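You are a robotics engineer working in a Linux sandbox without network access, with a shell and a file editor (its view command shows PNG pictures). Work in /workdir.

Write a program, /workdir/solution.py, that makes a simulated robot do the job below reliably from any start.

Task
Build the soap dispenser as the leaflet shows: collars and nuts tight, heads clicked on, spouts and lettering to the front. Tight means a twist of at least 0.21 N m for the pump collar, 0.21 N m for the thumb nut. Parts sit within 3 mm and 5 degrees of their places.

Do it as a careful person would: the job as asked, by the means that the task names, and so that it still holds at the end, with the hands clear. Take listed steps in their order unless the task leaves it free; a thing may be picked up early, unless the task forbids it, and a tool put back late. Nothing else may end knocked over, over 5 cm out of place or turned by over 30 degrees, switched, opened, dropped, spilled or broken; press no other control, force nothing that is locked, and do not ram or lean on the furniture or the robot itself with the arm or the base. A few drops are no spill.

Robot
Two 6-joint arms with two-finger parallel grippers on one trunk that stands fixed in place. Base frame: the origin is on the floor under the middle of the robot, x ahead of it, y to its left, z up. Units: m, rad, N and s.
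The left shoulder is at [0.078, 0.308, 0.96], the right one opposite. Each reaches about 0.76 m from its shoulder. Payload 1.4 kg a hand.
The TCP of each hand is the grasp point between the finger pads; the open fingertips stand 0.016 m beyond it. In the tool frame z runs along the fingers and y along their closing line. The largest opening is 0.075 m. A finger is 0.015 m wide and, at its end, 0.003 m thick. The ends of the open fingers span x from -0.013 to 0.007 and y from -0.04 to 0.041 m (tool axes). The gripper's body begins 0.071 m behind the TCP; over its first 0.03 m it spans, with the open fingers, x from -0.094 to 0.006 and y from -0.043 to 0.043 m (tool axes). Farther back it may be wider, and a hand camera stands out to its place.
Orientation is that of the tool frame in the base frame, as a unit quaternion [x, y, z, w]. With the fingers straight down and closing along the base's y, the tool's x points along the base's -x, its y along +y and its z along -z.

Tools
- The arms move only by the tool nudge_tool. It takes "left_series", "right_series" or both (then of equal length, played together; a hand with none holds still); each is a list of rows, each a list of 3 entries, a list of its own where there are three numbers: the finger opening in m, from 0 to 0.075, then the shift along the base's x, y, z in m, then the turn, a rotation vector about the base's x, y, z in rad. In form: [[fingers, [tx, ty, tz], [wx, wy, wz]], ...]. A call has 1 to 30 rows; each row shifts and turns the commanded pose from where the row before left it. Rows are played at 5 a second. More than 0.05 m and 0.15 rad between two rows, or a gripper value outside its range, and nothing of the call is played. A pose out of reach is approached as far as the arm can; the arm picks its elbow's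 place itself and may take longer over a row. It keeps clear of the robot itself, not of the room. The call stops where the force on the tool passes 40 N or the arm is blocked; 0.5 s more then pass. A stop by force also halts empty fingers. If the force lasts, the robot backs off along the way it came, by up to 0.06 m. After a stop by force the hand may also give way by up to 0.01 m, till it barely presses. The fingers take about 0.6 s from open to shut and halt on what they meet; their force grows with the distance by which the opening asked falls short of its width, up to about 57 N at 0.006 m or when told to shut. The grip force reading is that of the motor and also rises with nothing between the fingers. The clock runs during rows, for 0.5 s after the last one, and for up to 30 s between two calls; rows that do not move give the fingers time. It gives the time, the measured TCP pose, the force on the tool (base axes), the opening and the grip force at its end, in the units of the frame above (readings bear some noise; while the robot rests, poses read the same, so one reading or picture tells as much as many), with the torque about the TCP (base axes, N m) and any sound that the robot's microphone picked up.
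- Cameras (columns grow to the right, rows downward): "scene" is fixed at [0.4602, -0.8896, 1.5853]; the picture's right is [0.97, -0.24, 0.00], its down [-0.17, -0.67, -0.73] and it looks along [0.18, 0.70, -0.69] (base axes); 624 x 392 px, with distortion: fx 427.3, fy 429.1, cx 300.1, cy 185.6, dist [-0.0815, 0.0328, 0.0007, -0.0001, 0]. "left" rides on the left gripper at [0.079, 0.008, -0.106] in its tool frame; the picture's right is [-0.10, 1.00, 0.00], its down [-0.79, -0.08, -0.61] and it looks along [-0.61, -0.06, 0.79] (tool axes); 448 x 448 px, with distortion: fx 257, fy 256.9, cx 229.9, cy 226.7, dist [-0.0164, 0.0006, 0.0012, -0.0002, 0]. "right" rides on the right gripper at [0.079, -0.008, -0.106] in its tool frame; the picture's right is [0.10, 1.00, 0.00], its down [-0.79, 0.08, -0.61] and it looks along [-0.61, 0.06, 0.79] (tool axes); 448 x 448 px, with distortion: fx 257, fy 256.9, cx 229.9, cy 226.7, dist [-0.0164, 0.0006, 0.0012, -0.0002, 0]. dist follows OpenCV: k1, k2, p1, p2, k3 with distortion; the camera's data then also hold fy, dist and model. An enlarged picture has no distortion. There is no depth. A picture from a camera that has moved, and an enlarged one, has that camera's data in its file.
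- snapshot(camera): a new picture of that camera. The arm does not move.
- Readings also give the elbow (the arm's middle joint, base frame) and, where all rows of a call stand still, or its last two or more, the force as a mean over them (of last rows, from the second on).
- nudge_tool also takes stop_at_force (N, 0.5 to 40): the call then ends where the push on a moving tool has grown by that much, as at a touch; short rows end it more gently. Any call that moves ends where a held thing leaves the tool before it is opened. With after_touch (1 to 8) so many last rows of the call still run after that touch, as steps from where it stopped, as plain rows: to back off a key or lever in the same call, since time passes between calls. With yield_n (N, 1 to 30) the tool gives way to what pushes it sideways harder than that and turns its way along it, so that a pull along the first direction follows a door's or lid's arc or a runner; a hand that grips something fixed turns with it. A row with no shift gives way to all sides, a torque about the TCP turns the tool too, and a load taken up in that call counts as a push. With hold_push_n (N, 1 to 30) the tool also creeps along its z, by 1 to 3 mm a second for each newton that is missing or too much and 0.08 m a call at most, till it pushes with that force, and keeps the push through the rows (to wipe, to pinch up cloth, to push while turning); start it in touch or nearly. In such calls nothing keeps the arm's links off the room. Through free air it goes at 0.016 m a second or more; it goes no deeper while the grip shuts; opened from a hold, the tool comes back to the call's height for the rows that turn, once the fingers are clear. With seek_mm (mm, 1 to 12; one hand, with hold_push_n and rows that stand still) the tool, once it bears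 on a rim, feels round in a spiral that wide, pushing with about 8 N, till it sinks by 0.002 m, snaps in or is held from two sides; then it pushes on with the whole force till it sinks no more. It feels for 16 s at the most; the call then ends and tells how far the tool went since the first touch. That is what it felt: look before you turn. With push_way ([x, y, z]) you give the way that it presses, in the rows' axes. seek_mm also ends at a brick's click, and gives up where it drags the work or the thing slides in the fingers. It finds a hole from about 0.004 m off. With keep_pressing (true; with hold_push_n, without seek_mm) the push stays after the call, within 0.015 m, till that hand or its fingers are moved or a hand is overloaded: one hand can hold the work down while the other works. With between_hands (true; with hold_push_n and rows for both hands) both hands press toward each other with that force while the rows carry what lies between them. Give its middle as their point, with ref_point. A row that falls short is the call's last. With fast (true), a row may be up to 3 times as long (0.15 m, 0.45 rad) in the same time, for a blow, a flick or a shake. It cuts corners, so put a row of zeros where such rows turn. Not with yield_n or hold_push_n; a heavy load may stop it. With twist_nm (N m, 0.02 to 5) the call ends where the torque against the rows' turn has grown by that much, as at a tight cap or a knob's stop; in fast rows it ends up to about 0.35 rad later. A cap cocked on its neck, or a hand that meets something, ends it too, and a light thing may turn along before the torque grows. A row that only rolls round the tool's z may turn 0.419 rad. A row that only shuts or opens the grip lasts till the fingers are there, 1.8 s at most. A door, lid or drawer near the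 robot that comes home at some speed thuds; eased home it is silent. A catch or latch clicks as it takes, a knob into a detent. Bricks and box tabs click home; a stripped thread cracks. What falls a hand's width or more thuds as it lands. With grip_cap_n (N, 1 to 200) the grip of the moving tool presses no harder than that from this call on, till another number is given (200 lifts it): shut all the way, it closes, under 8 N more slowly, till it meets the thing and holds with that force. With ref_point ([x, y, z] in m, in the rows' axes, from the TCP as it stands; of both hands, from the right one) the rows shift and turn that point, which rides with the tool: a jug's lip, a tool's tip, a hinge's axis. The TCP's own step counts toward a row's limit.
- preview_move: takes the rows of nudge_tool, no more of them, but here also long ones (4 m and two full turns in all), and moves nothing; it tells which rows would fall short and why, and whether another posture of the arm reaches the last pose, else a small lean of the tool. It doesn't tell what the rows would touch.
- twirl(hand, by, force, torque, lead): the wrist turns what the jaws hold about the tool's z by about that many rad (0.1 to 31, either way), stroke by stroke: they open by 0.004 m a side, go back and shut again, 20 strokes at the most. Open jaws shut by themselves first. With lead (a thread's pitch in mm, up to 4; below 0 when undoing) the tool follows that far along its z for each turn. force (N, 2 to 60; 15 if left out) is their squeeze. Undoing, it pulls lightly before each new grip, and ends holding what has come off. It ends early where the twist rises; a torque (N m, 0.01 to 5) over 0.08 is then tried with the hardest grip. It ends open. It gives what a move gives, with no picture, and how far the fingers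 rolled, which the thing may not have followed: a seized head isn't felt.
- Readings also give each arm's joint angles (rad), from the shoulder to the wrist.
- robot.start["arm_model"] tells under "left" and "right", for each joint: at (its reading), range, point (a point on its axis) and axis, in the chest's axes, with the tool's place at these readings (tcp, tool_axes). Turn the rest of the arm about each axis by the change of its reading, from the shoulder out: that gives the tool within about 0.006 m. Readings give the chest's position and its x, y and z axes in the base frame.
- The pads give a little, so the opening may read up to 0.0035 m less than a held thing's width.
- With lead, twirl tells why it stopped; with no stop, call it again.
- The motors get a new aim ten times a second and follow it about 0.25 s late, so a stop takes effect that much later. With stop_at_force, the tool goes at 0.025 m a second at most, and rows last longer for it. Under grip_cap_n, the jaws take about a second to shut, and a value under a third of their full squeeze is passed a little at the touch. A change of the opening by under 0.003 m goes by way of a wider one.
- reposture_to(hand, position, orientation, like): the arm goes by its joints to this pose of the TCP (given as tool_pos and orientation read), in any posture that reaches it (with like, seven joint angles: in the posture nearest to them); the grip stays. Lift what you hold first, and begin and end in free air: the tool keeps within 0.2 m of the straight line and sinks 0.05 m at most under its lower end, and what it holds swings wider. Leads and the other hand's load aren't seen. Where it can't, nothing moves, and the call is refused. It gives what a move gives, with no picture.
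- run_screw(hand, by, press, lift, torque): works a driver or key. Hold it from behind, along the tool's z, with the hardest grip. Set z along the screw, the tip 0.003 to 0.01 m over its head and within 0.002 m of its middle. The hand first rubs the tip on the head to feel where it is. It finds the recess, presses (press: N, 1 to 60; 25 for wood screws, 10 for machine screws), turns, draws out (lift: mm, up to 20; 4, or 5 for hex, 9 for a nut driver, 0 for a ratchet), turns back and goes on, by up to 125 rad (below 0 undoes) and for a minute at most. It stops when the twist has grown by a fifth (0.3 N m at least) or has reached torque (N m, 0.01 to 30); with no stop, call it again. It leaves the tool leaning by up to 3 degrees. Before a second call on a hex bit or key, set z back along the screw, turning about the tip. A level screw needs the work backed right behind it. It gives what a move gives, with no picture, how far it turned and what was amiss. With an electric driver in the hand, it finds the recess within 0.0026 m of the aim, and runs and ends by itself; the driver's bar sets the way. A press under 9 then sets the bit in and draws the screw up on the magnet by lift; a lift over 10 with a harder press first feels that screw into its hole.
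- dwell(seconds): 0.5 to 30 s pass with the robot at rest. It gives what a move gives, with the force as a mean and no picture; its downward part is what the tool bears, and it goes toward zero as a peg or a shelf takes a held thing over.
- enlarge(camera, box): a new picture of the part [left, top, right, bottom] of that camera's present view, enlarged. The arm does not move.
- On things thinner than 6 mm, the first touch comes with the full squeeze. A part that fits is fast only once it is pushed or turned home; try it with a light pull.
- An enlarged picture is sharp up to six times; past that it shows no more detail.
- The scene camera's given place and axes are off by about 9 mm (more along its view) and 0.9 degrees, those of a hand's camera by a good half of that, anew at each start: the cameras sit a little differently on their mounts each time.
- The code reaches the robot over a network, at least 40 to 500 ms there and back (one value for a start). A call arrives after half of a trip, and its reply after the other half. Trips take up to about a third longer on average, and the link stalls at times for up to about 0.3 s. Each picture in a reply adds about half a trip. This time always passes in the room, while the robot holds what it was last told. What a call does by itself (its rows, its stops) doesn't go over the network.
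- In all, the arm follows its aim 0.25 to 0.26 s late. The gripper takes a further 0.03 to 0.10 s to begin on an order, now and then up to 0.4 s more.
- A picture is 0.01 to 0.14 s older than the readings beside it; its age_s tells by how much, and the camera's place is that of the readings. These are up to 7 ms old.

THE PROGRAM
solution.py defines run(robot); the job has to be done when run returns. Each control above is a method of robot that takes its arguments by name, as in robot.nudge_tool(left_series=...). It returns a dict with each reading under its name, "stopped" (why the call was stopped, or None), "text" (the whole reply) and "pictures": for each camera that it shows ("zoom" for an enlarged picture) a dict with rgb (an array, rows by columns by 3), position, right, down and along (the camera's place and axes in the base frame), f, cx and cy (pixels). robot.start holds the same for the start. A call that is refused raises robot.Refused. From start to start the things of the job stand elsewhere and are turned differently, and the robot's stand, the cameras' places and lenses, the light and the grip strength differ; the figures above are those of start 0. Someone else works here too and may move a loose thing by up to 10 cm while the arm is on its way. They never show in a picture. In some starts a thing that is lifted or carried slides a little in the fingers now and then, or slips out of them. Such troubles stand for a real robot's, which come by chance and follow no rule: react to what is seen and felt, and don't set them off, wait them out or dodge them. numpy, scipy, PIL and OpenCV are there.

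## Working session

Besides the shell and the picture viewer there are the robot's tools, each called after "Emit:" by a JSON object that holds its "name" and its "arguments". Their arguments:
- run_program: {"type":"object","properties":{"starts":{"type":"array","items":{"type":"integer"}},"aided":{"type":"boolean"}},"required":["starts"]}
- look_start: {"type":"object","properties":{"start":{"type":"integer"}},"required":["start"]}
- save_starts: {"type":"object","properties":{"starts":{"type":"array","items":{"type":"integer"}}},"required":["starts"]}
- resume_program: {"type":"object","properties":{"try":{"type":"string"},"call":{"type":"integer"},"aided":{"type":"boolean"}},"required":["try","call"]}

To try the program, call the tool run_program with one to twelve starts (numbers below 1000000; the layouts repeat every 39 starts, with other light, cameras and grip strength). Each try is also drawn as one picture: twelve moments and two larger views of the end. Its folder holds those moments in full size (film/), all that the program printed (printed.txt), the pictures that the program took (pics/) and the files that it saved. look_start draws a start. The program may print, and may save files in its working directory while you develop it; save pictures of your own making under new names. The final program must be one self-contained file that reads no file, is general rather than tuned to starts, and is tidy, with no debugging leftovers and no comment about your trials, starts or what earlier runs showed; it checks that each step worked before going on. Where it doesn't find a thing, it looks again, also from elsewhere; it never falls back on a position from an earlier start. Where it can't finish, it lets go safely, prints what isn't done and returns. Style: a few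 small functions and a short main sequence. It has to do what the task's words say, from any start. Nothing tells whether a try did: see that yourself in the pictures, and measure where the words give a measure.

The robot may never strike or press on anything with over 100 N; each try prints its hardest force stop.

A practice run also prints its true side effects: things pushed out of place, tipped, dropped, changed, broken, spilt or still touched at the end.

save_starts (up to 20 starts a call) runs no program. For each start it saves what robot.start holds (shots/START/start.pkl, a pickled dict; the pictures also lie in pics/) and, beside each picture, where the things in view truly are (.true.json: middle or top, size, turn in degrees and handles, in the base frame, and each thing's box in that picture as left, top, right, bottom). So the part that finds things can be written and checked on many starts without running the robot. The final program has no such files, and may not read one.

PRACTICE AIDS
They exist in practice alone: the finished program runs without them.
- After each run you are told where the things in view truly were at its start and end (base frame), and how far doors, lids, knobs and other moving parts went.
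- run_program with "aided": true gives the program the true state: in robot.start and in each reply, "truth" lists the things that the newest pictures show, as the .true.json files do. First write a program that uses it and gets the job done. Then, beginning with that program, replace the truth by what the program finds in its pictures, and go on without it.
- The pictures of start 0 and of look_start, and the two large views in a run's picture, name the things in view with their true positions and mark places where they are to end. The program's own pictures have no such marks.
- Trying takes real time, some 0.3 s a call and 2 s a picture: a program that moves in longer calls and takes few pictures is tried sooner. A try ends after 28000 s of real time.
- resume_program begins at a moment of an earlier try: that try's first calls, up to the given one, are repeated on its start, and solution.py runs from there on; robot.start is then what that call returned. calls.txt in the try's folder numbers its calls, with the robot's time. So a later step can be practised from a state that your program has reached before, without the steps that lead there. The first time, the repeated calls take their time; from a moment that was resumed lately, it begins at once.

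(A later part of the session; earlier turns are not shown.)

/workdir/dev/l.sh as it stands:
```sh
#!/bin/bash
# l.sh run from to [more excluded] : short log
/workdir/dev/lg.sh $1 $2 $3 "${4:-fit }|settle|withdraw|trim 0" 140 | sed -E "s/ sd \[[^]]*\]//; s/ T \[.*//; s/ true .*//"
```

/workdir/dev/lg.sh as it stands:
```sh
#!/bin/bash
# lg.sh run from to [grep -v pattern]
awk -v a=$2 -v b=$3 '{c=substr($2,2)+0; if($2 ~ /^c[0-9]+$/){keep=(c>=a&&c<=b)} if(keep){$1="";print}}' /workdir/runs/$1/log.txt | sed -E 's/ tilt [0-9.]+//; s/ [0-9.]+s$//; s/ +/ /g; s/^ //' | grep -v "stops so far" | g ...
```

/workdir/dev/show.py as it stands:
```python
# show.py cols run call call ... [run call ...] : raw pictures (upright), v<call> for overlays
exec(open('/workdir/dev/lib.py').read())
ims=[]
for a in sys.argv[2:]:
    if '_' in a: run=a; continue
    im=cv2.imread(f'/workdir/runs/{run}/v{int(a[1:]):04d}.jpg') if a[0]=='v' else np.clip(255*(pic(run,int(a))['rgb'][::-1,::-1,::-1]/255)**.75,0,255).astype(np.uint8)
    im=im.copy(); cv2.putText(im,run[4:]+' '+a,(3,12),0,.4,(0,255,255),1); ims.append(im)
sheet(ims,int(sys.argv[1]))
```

```bash
cd /workdir; cat > dev/t3.py <<'EOF'
import re,glob,collections,numpy as np
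np.set_printoptions(precision=1,suppress=True,linewidth=200)
R=collections.defaultdict(list)
for d in sorted(glob.glob('/workdir/runs/035_start*')):
    last={};cur=None;first=True;obs=0
    for l in open(d+'/log.txt'):
        m=re.search(r'fit ([lr]) (.*?) (OK|BAD).*truth \[(.*?)\]',l)
        if m: last[m[2]]=np.array(m[4].split(),float); last[m[1],m[2]]=m[3]
        if ' enter ' in l: first=True; arm=l.split()[-1][0]; last={}
        m=re.search(r'SEAT (.*?) (True|False)',l)
        if m: cur=m[1]
        if re.search(r' sink \S+ [34] ',l) and first and cur and cur in last:
            first=False; kind=cur.split()[-1 if cur[-1].isalpha() else 0]
            k={'1':'green','2':'purple','3':'orange'}
            par='bracket' if kind in('plate','refill','bar','nut') else k[cur[-1]]+' refill' if kind!='head' else 'insert '+cur[-1]
            if par in last: R[kind].append(np.r_[last[cur]-last[par],last.get(('r' if arm=='l' else 'l',cur))=='OK'])
for k,v in R.items():
    v=np.array(v); print(k,len(v),'mean',v.mean(0),'sd',v.std(0)[:3],'max',abs(v).max(0)[:3])
print(np.array(R['plate']).T)
EOF
python3 dev/t3.py; cat dev/wrap.py | cut -c1-240; cat src/i_screw.py
```

```text
plate 35 mean [ 0.4  0.1 -0.5  0.9] sd [2.3 0.7 0.7] max [11.  2.  2.]
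refill 33 mean [ 0.4  0.  -0.8  1. ] sd [1.4 0.5 0.4] max [3.6 1.1 1.6]
insert 33 mean [ 0.  -0.1 -0.   0.8] sd [0.6 0.5 0.5] max [1.3 1.  0.9]
collar 31 mean [0.9 0.4 0.9 1. ] sd [0.6 0.4 0.4] max [3.2 1.  1.7]
bar 11 mean [ 0.4 -0.1 -0.5  1. ] sd [0.6 0.6 0.4] max [1.2 1.  1.3]
head 30 mean [-3.9 53.  31.8  1. ] sd [ 24.  124.   60.4] max [ 69.1 323.1 153.5]
[[-1.3 -0.4  0.4  0.3 -0.1 -1.  -0.9 -0.5 -0.4  2.6  0.2 -0.4  0.3 -1.  -1.6 -0.9 -0.8 11.   1.2 -0.6  2.1  0.9  1.   0.  -0.3  1.5 -1.4 -0.5 -0.4  3.   0.8 -2.6  3.9 -1.  -0.4]
 [ 1.3  0.4  0.4 -0.1 -0.5  0.2  0.3 -0.3  0.1 -0.3  0.4 -0.1  0.3  0.2  0.6  0.5  0.3  1.   0.4  0.   0.3  0.6  0.3  0.4  0.9  0.3 -0.3 -0.1  0.7 -0.2 -1.5 -1.3 -2.  -1.   0.1]
 [ 0.5 -0.6  0.1  0.4 -0.6  0.   0.5 -0.6 -0.2 -0.7 -0.9 -0.4 -0.5 -0.1 -0.2  0.3 -0.4 -1.9 -0.4  0.5 -0.2 -1.9 -2.  -1.4 -0.4 -0.9  0.2 -0.2 -0.7 -0.4 -1.9  0.  -0.5 -0.2 -0.4]
 [ 1.   1.   1.   1.   1.   1.   1.   0.   1.   1.   1.   1.   1.   1.   1.   1.   1.   0.   1.   1.   1.   1.   1.   0.   1.   1.   1.   1.   1.   1.   1.   1.   0.   1.   1. ]]


# ================================================================ development wrapper
import pickle, time, os, traceback, zlib, base64, io
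np.set_printoptions(precision=1, suppress=True, linewidth=220)
DEV = dict(t=0., n=0, pic=0, fits=[], truth={}, log=[], t0=time.time())
def say(*a):
    DEV['log'].append('%6.1f c%d ' % (DEV['t'], DEV['n']) + ' '.join(str(x) for x in a))
    with open('log.txt', 'a') as f: f.write(DEV['log'][-1] + '\n')
class Spy:
    def __init__(s, robot): s.r, s.start, s.Refused = robot, robot.start, robot.Refused
    def __getattr__(s, name):
        def call(**k):
            r = getattr(s.r, name)(**k); DEV['n'] += 1; DEV['t'] = r.get('time', DEV['t']); DEV['last'] = r; DEV['tool'] = name
            if r.get('pictures'): DEV['pic'] = DEV['n']; DEV['picture'] = r['pictures'].get('zoom'); DEV['now'] = r.get('truth', [])
            if r.get('stopped'): say('STOPPED', r['stopped'])
            for line in r['text'].split('\n'):
                if line.split(':')[0].split('_')[0] not in ('time', 'left', 'right', 'chest position', 'chest axes') and name != 'enlarge' and line.strip() and 'joints allow' not in line and 'stops so far' not in line: say('   >', line[:260
            return r
        return call
def fmt(T): return '(%.1f %.1f %.1f | %.1f %.1f %.1f)' % (*T[:3, 3] * 1e3, *log6(T)[3:] / DEG)
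def fmt6(d): return '(%.2f %.2f %.2f | %.2f %.2f %.2f)' % (*d[:3] * 1e3, *d[3:] / DEG)
def overlay(view, shape, T, good=True):
    if not hasattr(view, 'dbg'): view.dbg = np.clip(255 * (view.smooth[..., ::-1] / 255) ** .75, 0, 255).astype(np.uint8); view.no = DEV['pic']
    o = Outline(view, shape, T, 3)
    if len(o.points):
        for u, w in zip(o.project(T)[0], o.match(T, 1.2)[1]):
            x, y = np.round(u).astype(int); view.dbg[y, x] = ((0, 255, 0) if w > .15 else (255, 0, 255)) if good else (0, 0, 255)
    cv2.imwrite('v%04d.jpg' % view.no, view.dbg[::-1, ::-1], [cv2.IMWRITE_JPEG_QUALITY, 88, cv2.IMWRITE_JPEG_SAMPLING_FACTOR, cv2.IMWRITE_JPEG_SAMPLING_FACTOR_444] if hasattr(cv2, 'IMWRITE_JPEG_SAMPLING_FACTOR') else [])
_best_fit = best_fit
def best_fit(view, shape, expected, cov, count=3):
    DEV['fit'] = f = _best_fit(view, shape, expected, cov, count); DEV['exp'] = expected, cov; return f
def tell(f): return 'none' if f is None else 'sc %.2f tint %.2f n %d sur %.1f' % (f.score, f.tint, f.count, f.surprise)
def truth_miss(thing):
    c = centre(thing); key = thing.name.split()[-1 if thing.name[-1].isalpha() else 0]
    ts = [t for t in DEV.get('now', []) if key in t['name']]
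    if not ts: return ''
    t = min(ts, key=lambda t: np.linalg.norm(c - t['centre'])); return 'truth %s tilt %s' % ((c - t['centre']) * 1e3, t['tilt'])
_measure = Cell.measure
def measure(s, view, arm, thing, *a):
    DEV['fit'] = None; t = time.process_time(); good = _measure(s, view, arm, thing, *a); f = DEV['fit']; e, cov = DEV['exp']
    overlay(view, thing.shape, f.pose if f and f.score else e, good)
    DEV['fits'].append(dict(pic=view.no, name=thing.name, exp=e, cov=cov, pose=f and f.pose, good=good, screens=[(DEV['names'].get(id(a)), b, c) for a, b, c in view.screens[:-4] + [view.screens[-2], view.screens[-1]]], widths=[s.other(arm).
    say(' fit', arm.name[0], thing.name, 'OK' if good else 'BAD', tell(f), 'moved', fmt6(log6(inv(e) @ s.belief.expect(arm.camera, thing)[0])), truth_miss(thing), '%.1fs' % (time.process_time() - t))
    return good
Cell.measure = measure
_discover = Cell.discover
def discover(s, view, arm, thing, *a, **k):
    t = time.process_time(); f = _discover(s, view, arm, thing, *a, **k)
    if f: s.hang_screens(view, arm, thing); overlay(view, thing.shape, f.pose)
    say(' discover', arm.name[0], thing.name, tell(f), fmt(arm.camera.pose() @ f.pose) if f else '', truth_miss(thing) if f else '', '%.1fs' % (time.process_time() - t)); return f
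Cell.discover = discover
_fingers = Cell.measure_fingers
def measure_fingers(s, arm):
    good = _fingers(s, arm); say(' fingers', arm.name, good, tell(DEV['fit']), fmt6(gap(arm.mount, arm.camera.local))); return good
Cell.measure_fingers = measure_fingers
_send = Arm.send
def send(s, *a, **k):
    r = _send(s, *a, **k); DEV.setdefault('moves', []).append(dict(n=DEV['n'], arm=s.name, q=s.q, lag=solve_joints(s.base, s.command) - s.q, sag=s.sag, way=s.way, width=s.width, squeeze=s.squeeze, force=r[s.name + '_force'], torque=r[s.name
Arm.send = send
def checkpoint(cell, tag, **extra):
    state = dict(cov=cell.belief.cov, members=[], extra=extra, call=DEV['n'], tag=tag)
    ms = cell.belief.members
    for m in ms:
        state['members'].append({k: (('member', ms.index(v)) if isinstance(v, (Thing, Arm)) else v) for k, v in vars(m).items() if k not in ('robot', 'belief', 'shape', 'lens', 'slot') and type(v).__name__ not in ('Seat', 'Grip')})
    state['lens'] = [{k: (None if k == 'rgb' else v) for k, v in a.lens.items()} for a in cell.arms]
    pickle.dump(state, open('cp_%04d.pkl' % DEV['n'], 'wb')); say('CHECKPOINT', tag)
def restore(robot, blob):
    state = pickle.loads(zlib.decompress(base64.b85decode(blob))); robot.start = dict(robot.start, pictures={n: dict(l, rgb=np.ones((448, 448, 3))) for n, l in zip(('left', 'right'), state['lens'])})
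    cell = Cell(robot); cell.belief.cov = state['cov']; ms = cell.belief.members; DEV['n'] = state['call']
    for m, d in zip(ms, state['members']):
        for k, v in d.items(): setattr(m, k, ms[v[1]] if isinstance(v, tuple) and v[0] == 'member' else v)
    return cell, state
def traced(name, show=lambda *a, **k: ''):
    f = globals()[name]
    def g(*a, **k):
        say(name, *[x.name for x in a if hasattr(x, 'name')], show(*a, **k))
        try: return f(*a, **k)
        except Trouble as e:
            if not hasattr(e, 'told'): e.told = 1; say('TROUBLE in', name, e)
            raise
    globals()[name] = g
real_run = run
def run(robot):
    robot = Spy(robot); cell = None
    try:
        cell, state = restore(robot, STATE) if STATE else (Cell(robot), None)
        DEV['names'] = {id(m.shape): m.name for m in cell.belief.members if getattr(m, 'shape', None)}
        dev_main(cell, state)
    except Exception:
        say(traceback.format_exc()); print(traceback.format_exc()[-300:])
    finally:
        pickle.dump(DEV['fits'], open('fits.pkl', 'wb'))
        pickle.dump(DEV.get('moves'), open('moves.pkl', 'wb'))
        if cell: checkpoint(cell, 'end')
        print('t %.0f calls %d real %.0f' % (DEV['t'], DEV['n'], time.time() - DEV['t0']))


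# ---------------------------------------------------------------- threads and catches

LIGHT_GRIP = 10     # N; it slips before a thread can suffer
TIGHT = .4          # N m beyond the joints' friction


def stroke_poses(cell, arm, thing, pitch):
    """The tool poses, clockwise about a round part's axis, through which a hand can turn it."""
    grip = thing.shape.grips[0]
    point = apply(thing.pose() @ grip.tool, PINCH)
    yaws = np.arctan2(*(point - arm.base)[1::-1]) + np.arange(100, -101, -10) * DEG
    tools = np.array([hand_at(point, yaw, pitch) @ shift(-PINCH) for yaw in yaws])
    free = (arm.slack(tools) > .1) & (clearance(hand_balls(grip.width + .014), tools, obstacles(cell, thing)) > -.003)
    return tools[11 - np.cumprod(free[10::-1]).sum():10 + np.cumprod(free[10:]).sum()]


def stroke(arm, tools, drop, press, pace):
    """Turns what the fingers hold through these poses, pressing on it as it drops."""
    tools = np.array([shift(-depth * UP) for depth in np.linspace(0, drop, len(tools))]) @ tools
    arm.follow(solve_joints(arm.base, tools[1:]), pace, lead=arm.pushing(-press * UP), fast=pace > 1)


def take_hold(arm, thing, force):
    arm.grip(0, force)
    if not -.004 < arm.width - thing.shape.grips[0].width < .002:
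        raise Trouble(f'the fingers have missed the {thing.name}')


def gauge(cell, arm, thing, seat, height, spread=.7):
    """Measures how high a part sits on its thread, given about how high it should."""
    for more in 1, 4:
        thing.put(seat.parent, seat.local @ shift(height * UP), doubt(.15 * more, spread * more, .3 * more ** 2))
        cell.bracket.loosen(doubt(1, .05, .05, .3) * more)
        if {thing} < watch_seat(cell, [arm], thing, seat):
            return seat.height(thing)
    raise Lost(thing)


def swing_back(cell, arm, thing, pitch, share, height):
    """Lets go of a part, turns the hand back to a share of its stroke and gauges the part; gives the stroke from there."""
    seat = cell.seats[thing]
    arm.relax(thing.shape.grips[0].width + .014)
    thing.local = seat.local @ shift(height * UP)
    tools, before = stroke_poses(cell, arm, thing, pitch), centre(thing)
    if len(tools) < 4:
        raise Trouble(f'the hand has no room to turn the {thing.name}')
    now, goal = np.argmin([np.linalg.norm(gap(arm.pose(), tool)[3:]) for tool in tools]), int(share * len(tools))
    arm.sweep(tools[np.linspace(now, goal, abs(goal - now) + 1, dtype=int)], pace=2.2, fast=True)
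    gauge(cell, arm, thing, seat, height)
    tools = shift(centre(thing) - before) @ tools[goal:]
    arm.trim(tools[0], PINCH, CLOSE * [5, 5, 1.6, 3, 3, 5], tries=3)
    return tools


def tighten(arm, thing, friction):
    """Turns a part on in small steps with the hardest grip; tells whether that took the twist of a tight one."""
    take_hold(arm, thing, 200)
    step = shift(centre(thing)) @ turn(Z, -3 * DEG) @ shift(-centre(thing))
    for count in range(18):
        arm.send([solve_joints(arm.base, step @ arm.command)] * 2)
        if arm.twist > friction + TIGHT or (count > 4 and arm.twist < friction + .08):
            break
    return arm.twist > friction + TIGHT


def screw_down(cell, thing, seat):
    """Runs a part down its thread stroke by stroke and tightens it."""
    arm, pitch = max(itertools.product(cell.arms, np.array([15, 22, 30, 38]) * DEG),
                     key=lambda way: len(stroke_poses(cell, way[0], thing, way[1])) - 15 * way[1])
    tools, width = stroke_poses(cell, arm, thing, pitch), thing.shape.grips[0].width
    if len(tools) < 4:
        raise Trouble(f'no hand can turn the {thing.name}')
    reach_around(cell, arm, thing, Grip(inv(thing.pose()) @ tools[0], width))
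    drop, heights, twists, tight = seat.lead * (len(tools) - 1) / 36, [], [.1], False
    for _ in range(int(seat.height(thing) / drop * 1.5) + 12):
        heights.append(max(seat.height(thing), 0))
        tools, left = tools[:max(int(heights[-1] / seat.lead * 36) + 4, 6)], max(heights[-1] - drop, 0)
        take_hold(arm, thing, LIGHT_GRIP)
        stroke(arm, tools, heights[-1] - left, 1.5, 1.5)
        twists.append(arm.twist)
        if left < .5 * MM or (len(heights) > 4 and heights[-5] - heights[-1] < drop):
            swing_back(cell, arm, thing, pitch, .4, left)
            if tight := tighten(arm, thing, np.clip(np.median(twists), .08, .25)):
                break
        tools = swing_back(cell, arm, thing, pitch, 0, left)
    arm.relax(width + .014)
    height = gauge(cell, arm, thing, seat, seat.height(thing))
    arm.slide(backed_off(arm.pose(), .06))
    if not tight or height > .0018:
        raise Trouble(f'the {thing.name} is not tight, {height / MM:.0f} mm above its seat')
```

```bash
cd /workdir; for d in runs/035_start* runs/028_start*; do awk -v d=${d: -2} '/ enter /{e=1} / push_home/{e=0} /sink [0-9.]+ 4 False/{if(e)w=1; next} / SEAT /{if(w){sub(/.*SEAT /,""); sub(/ sd.*/,""); print d, $0; w=0}}' $d/log.txt; done | sed -E 's/(green|purple|orange) //' | sort -k2,2 -s | awk '{$1=$1; print}' | cut -c1-60 | paste - - - | column -t -s$'\t' | head -40; dev/l.sh 035_start57 207 262 xxx | grep -v "fit . brack\|purple\|trim" | cut -c1-140 | head -40
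```

```text
c207 fit r orange plate OK sc 0.60 tint 1.00 n 34 sur 0.2 moved (-0.06 -0.03 0.03 | -0.02 -0.00 -0.09) truth [-7.9 0.8 0.2]
c207 plan green plate left w44 z24 yaw -1 pitch 38 slack 0.49 -> yaw -3 pitch 37 slack 1.04 final
c207 pick left green plate
c210 fit l green plate OK sc 0.48 tint 1.00 n 337 sur 0.7 moved (0.85 -0.68 0.12 | 0.04 -1.39 -0.04) truth [ 0.7 -0.6 0. ]
c212 fit l green plate OK sc 0.43 tint 0.80 n 338 sur 0.3 moved (0.10 -0.31 -0.11 | -0.08 0.35 0.02) truth [ 1. -0.9 -0. ]
c216 grip 0.0 -> 43.0 59N
c218 fit l green plate OK sc 0.51 tint 0.89 n 372 sur 1.4 moved (-0.74 0.08 0.86 | -0.06 2.26 -0.35) truth [ 0.7 -2.6 0.1]
c218 enter left
c220 SLID green plate
c220 fit l green plate OK sc 0.48 tint 1.00 n 356 sur 5.0 moved (2.13 0.38 -1.28 | 0.09 11.05 0.22) truth [ 2.4 -0.3 -0.9]
c220 post_observer left
c222 fit r green plate OK sc 0.41 tint 0.00 n 26 sur 3.2 moved (3.60 -0.15 0.71 | -0.10 -0.50 0.13) truth [ 5.2 -1.6 0.1]
c223 fit l green plate OK sc 0.47 tint 0.89 n 107 sur 2.2 moved (-0.32 -0.01 -0.01 | 0.00 0.02 0.11) truth [ 4.5 -0.4 -3.1]
c223 SEAT green plate True (0.9 -1.5 23.9 | 0.0 11.5 -0.5)
c225 fit r green plate BAD sc 0.23 tint 0.40 n 122 sur 11.9 moved (0.00 0.00 0.00 | 0.00 0.00 0.00) truth [ 3.5 -1.9 -0.5]
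c226 fit l green plate OK sc 0.51 tint 0.94 n 307 sur 30.2 moved (-0.34 0.01 0.04 | -0.03 0.15 -0.18) truth [ 3.6 -0.4 -1.2]
c226 SEAT green plate True (0.5 0.6 17.3 | 0.1 0.3 -0.2)
c229 fit l green plate OK sc 0.51 tint 1.00 n 303 sur 30.9 moved (-0.27 0.02 0.04 | -0.05 0.04 -0.22) truth [ 4.2 0.4 -1.6]
c229 SEAT green plate True (1.0 -3.3 16.9 | -0.8 0.3 -0.6)
c232 fit l green plate OK sc 0.50 tint 0.94 n 301 sur 28.8 moved (-0.23 0.01 0.03 | -0.04 0.03 -0.21) truth [ 4.2 0.1 -1.5]
c232 SEAT green plate True (0.6 -2.7 17.0 | -0.7 0.3 -0.8)
c234 fit r green plate BAD sc 0.20 tint 0.00 n 147 sur 3.1 moved (0.00 0.00 0.00 | 0.00 0.00 0.00) truth [ 4. 0.5 -1.9]
c235 fit l green plate OK sc 0.51 tint 0.94 n 303 sur 25.8 moved (-0.21 0.01 0.03 | -0.02 0.03 -0.12) truth [ 3.9 -0. -1.6]
c235 SEAT green plate True (0.7 -2.6 16.9 | -0.7 0.3 -0.9)
c244 sink 10.9 4 False 9 moved (-2.04 1.02 -7.48 | 0.54 0.23 0.05) F [-2.7, 4.6, 9.1]
c245 fit r green plate BAD sc 0.11 tint 0.33 n 38 sur 5.5 moved (0.00 0.00 0.00 | 0.00 0.00 0.00) truth [ 1.8 0.1 -2.1]
c246 fit l green plate OK sc 0.49 tint 0.94 n 192 sur 3.6 moved (-0.58 0.01 0.21 | -0.06 0.26 0.03) truth [ 3. -0.4 -1.2]
c246 SEAT green plate True (-0.1 -1.3 10.4 | -0.3 0.5 -0.6)
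c248 fit r green plate BAD sc 0.24 tint 0.33 n 107 sur 6.0 moved (0.00 0.00 0.00 | 0.00 0.00 0.00) truth [ 2.5 -0.5 0.5]
c249 fit l green plate OK sc 0.52 tint 1.00 n 305 sur 7.1 moved (-0.56 -0.00 -0.02 | -0.01 0.04 -0.15) truth [ 1.6 0.2 -0.8]
c249 SEAT green plate True (-1.3 -0.7 17.6 | -0.3 0.7 -0.3)
c256 fit l green plate OK sc 0.54 tint 0.94 n 301 sur 4.0 moved (-0.29 0.00 -0.00 | 0.01 0.01 -0.05) truth [ 1.7 -0. -0.5]
c256 SEAT green plate True (0.1 -2.2 13.8 | -0.5 0.4 -0.4)
c258 fit l green plate OK sc 0.54 tint 1.00 n 301 sur 3.8 moved (-0.19 0.00 0.01 | -0.01 0.01 -0.12) truth [ 2. 0.3 -0.4]
c258 SEAT green plate True (0.3 -2.1 13.9 | -0.5 0.4 -0.4)
c260 fit r green plate BAD sc 0.31 tint 0.00 n 126 sur 1.4 moved (0.00 0.00 0.00 | 0.00 0.00 0.00) truth [ 1.1 1. -0.3]
c261 fit l green plate OK sc 0.53 tint 0.94 n 301 sur 3.0 moved (-0.14 0.01 0.01 | -0.00 -0.01 -0.08) truth [ 1.2 0.3 -0.3]
c261 SEAT green plate True (0.5 -2.1 14.0 | -0.5 0.3 -0.4)bash: column: command not found
```

```bash
cd /workdir; for d in runs/035_start* runs/028_start*; do awk -v d=${d: -2} '/ enter /{e=1} / push_home/{e=0} /sink [0-9.]+ 4 False/{if(e)w=1; next} / SEAT /{if(w){sub(/.*SEAT /,""); sub(/ sd.*/,""); print d, $0; w=0}}' $d/log.txt; done | sed -E 's/(green|purple|orange) //; s/ \|.*//; s/True //' | sort -k2,2 -s | tr '\n' ';' | cut -c1-1800; python3 dev/show.py 4 035_start57 v222 v225 v234 v245 v248 v260 v261 v226
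```

```text
52 collar 3 (1.2 0.1 16.1;57 collar 1 (-0.0 0.3 13.8;57 collar 1 (1.7 1.5 16.4;57 collar 1 (3.8 1.5 16.1;57 collar 1 (2.3 3.4 16.0;57 collar 2 (0.7 0.3 16.0;90 collar 3 (1.6 1.7 16.2;90 collar 3 (0.6 1.9 12.2;39 collar 2 (0.9 -0.2 14.1;39 collar 3 (1.5 0.3 12.3;45 collar 1 (1.4 2.1 15.9;48 collar 2 (0.9 0.5 9.0;52 collar 2 (0.1 -0.7 12.3;58 collar 1 (1.3 0.8 13.9;41 lock bar (-1.4 0.4 21.9;53 lock bar (-2.2 -1.6 22.1;57 lock bar (-2.2 0.8 21.9;57 lock bar (-1.1 0.6 19.9;90 lock bar (-0.6 0.9 21.6;40 nut 2 (1.2 -0.0 14.5;44 nut 1 (-1.2 -0.5 14.2;52 nut 2 (1.2 0.3 14.3;82 nut 2 (1.3 1.1 13.9;56 nut 1 (3.0 3.2 13.8;56 nut 1 (1.3 1.7 14.0;58 nut 1 (1.6 -0.6 15.8;58 nut 1 (1.0 -0.6 15.7;58 nut 1 (2.7 1.5 15.3;58 nut 1 (1.1 0.4 15.0;58 nut 1 (-0.1 -1.1 15.1;58 nut 1 (1.8 -2.7 14.7;57 plate (-0.1 -1.3 10.4;57 plate (0.2 -1.5 10.4;57 plate (1.5 -0.8 10.4;81 plate (1.1 -0.3 9.9;81 plate (0.5 -0.4 10.0;81 plate (2.2 -0.5 9.7;81 plate (1.2 1.0 9.8;81 plate (-3.4 -0.2 9.9;81 plate (-0.9 -1.8 9.7;81 plate (-0.6 -0.5 9.8;81 plate (0.2 -1.0 9.6;81 plate (2.6 -1.0 9.8;81 plate (0.5 -0.2 9.6;81 plate (-1.3 -0.4 9.7;81 plate (0.6 -2.5 9.9;81 plate (0.6 -0.3 10.5;86 plate (-0.8 -0.4 10.0;41 plate (-1.5 -0.0 8.8;56 plate (0.5 -1.5 14.0;56 plate (0.6 -2.2 13.8;56 plate (1.9 -2.8 13.6;57 plate (1.0 -1.4 10.6;57 plate (0.7 -1.1 10.6;57 plate (1.8 -0.5 10.1;57 plate (0.6 1.7 10.4;57 plate (-0.5 -0.0 10.4;57 plate (-0.2 -1.1 10.8;
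```

View /workdir/dev/v.png

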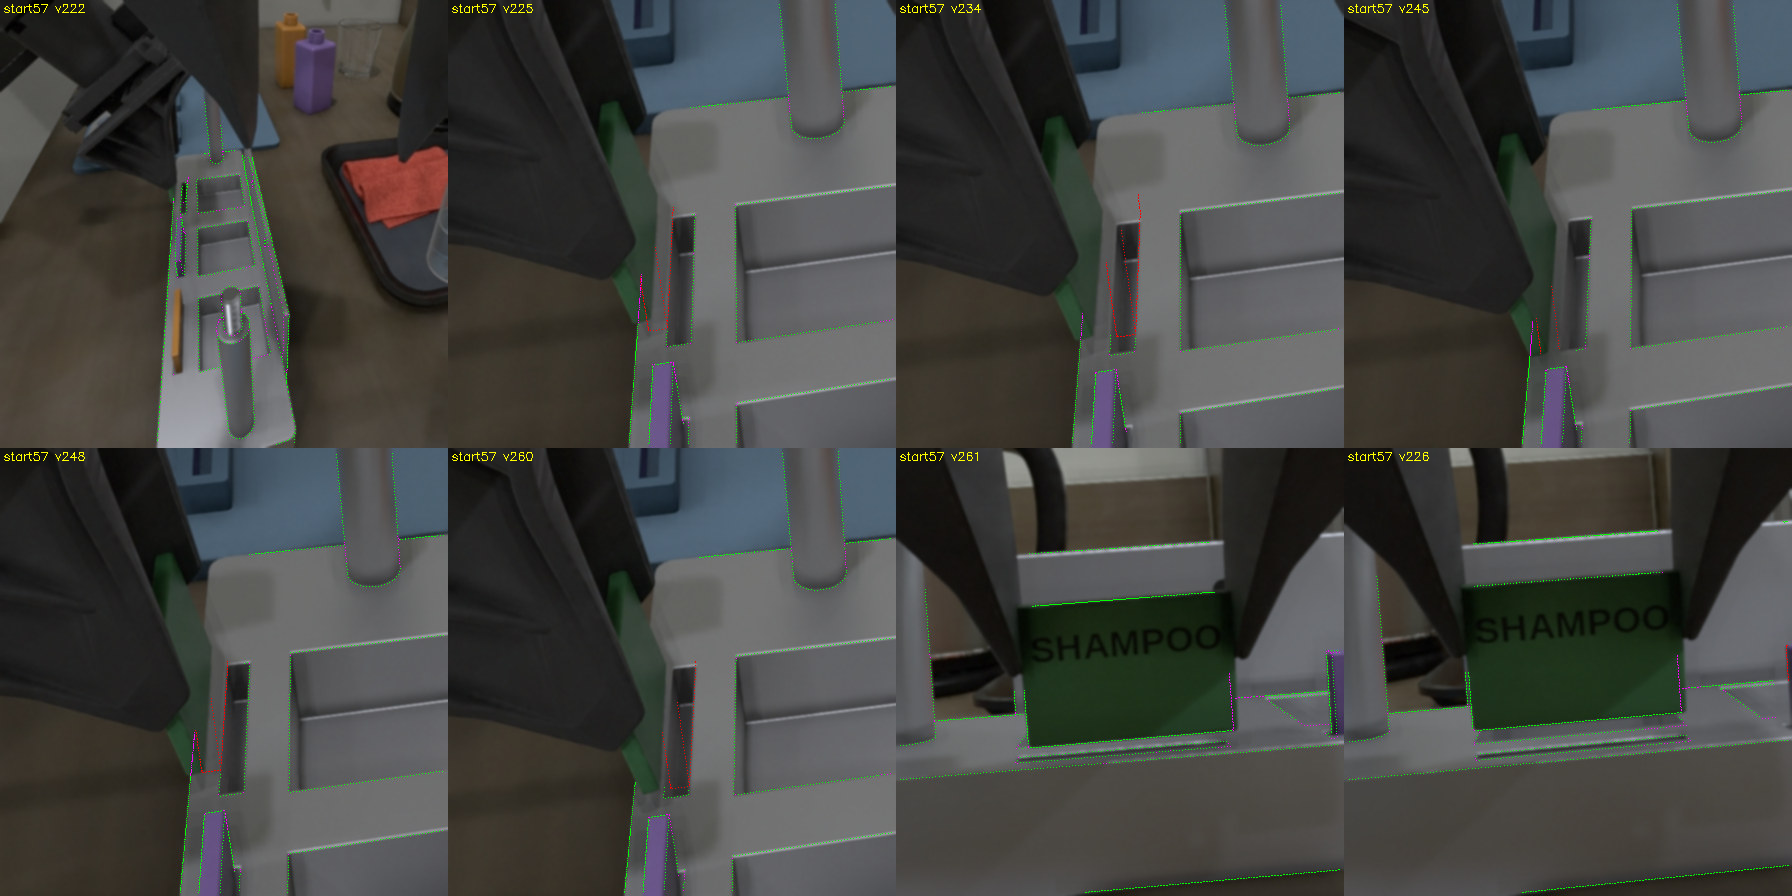

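```bash
cd /workdir; cat runs/035_start*/log.txt | grep " fit . .* OK " | sed -E 's/.* fit . (.*) OK sc (\S+) tint (\S+) n (\S+).*/\1|\2|\3|\4/; s/(green|purple|orange) //; s/ [0-9]\|/|/' | awk -F'|' '{n[$1]++; if($3<.15)z[$1]++; if($3<.15&&$4<60)s[$1]++} END{for(k in n)print k,n[k],z[k]+0,s[k]+0}'; grep -n "spin(" src/*.py; grep -h " fit . .*\(plate\|refill\|nut\|collar\|head\).* OK sc .... tint 0.[01]" runs/035_start*/log.txt | cut -c8-150 | sed 's/moved//' | awk 'NR%4==0' | head -20
```

```text
insert 1482 7 7
nut 574 0 0
left mat 72 0 0
plate 1393 13 6
lock bar 948 3 2
right mat 105 0 0
refill 1959 2 2
bracket 1550 4 4
head 382 0 0
collar 1542 0 0
src/d_arm.py:62:    def spin(self, spread):
src/h_hand.py:46:    thing.spin(grip.spin)
c214  fit r green plate OK sc 0.44 tint 0.00 n 21 sur 0.5  (-1.18 0.16 0.03 | 0.04 0.13 0.00) truth [-4.1  0.4  1.8] tilt 1 0.2s
c409  fit l purple plate OK sc 0.59 tint 0.00 n 26 sur 0.1  (0.03 -0.02 0.02 | -0.01 -0.00 0.01) truth [-19.1  -4.1   1.3] tilt 0 0.1s
c294  fit r green plate OK sc 0.47 tint 0.00 n 64 sur 3.5  (-1.59 0.07 0.46 | 0.04 0.20 0.01) truth [-18.   11.    0.5] tilt 2 0.3s
```

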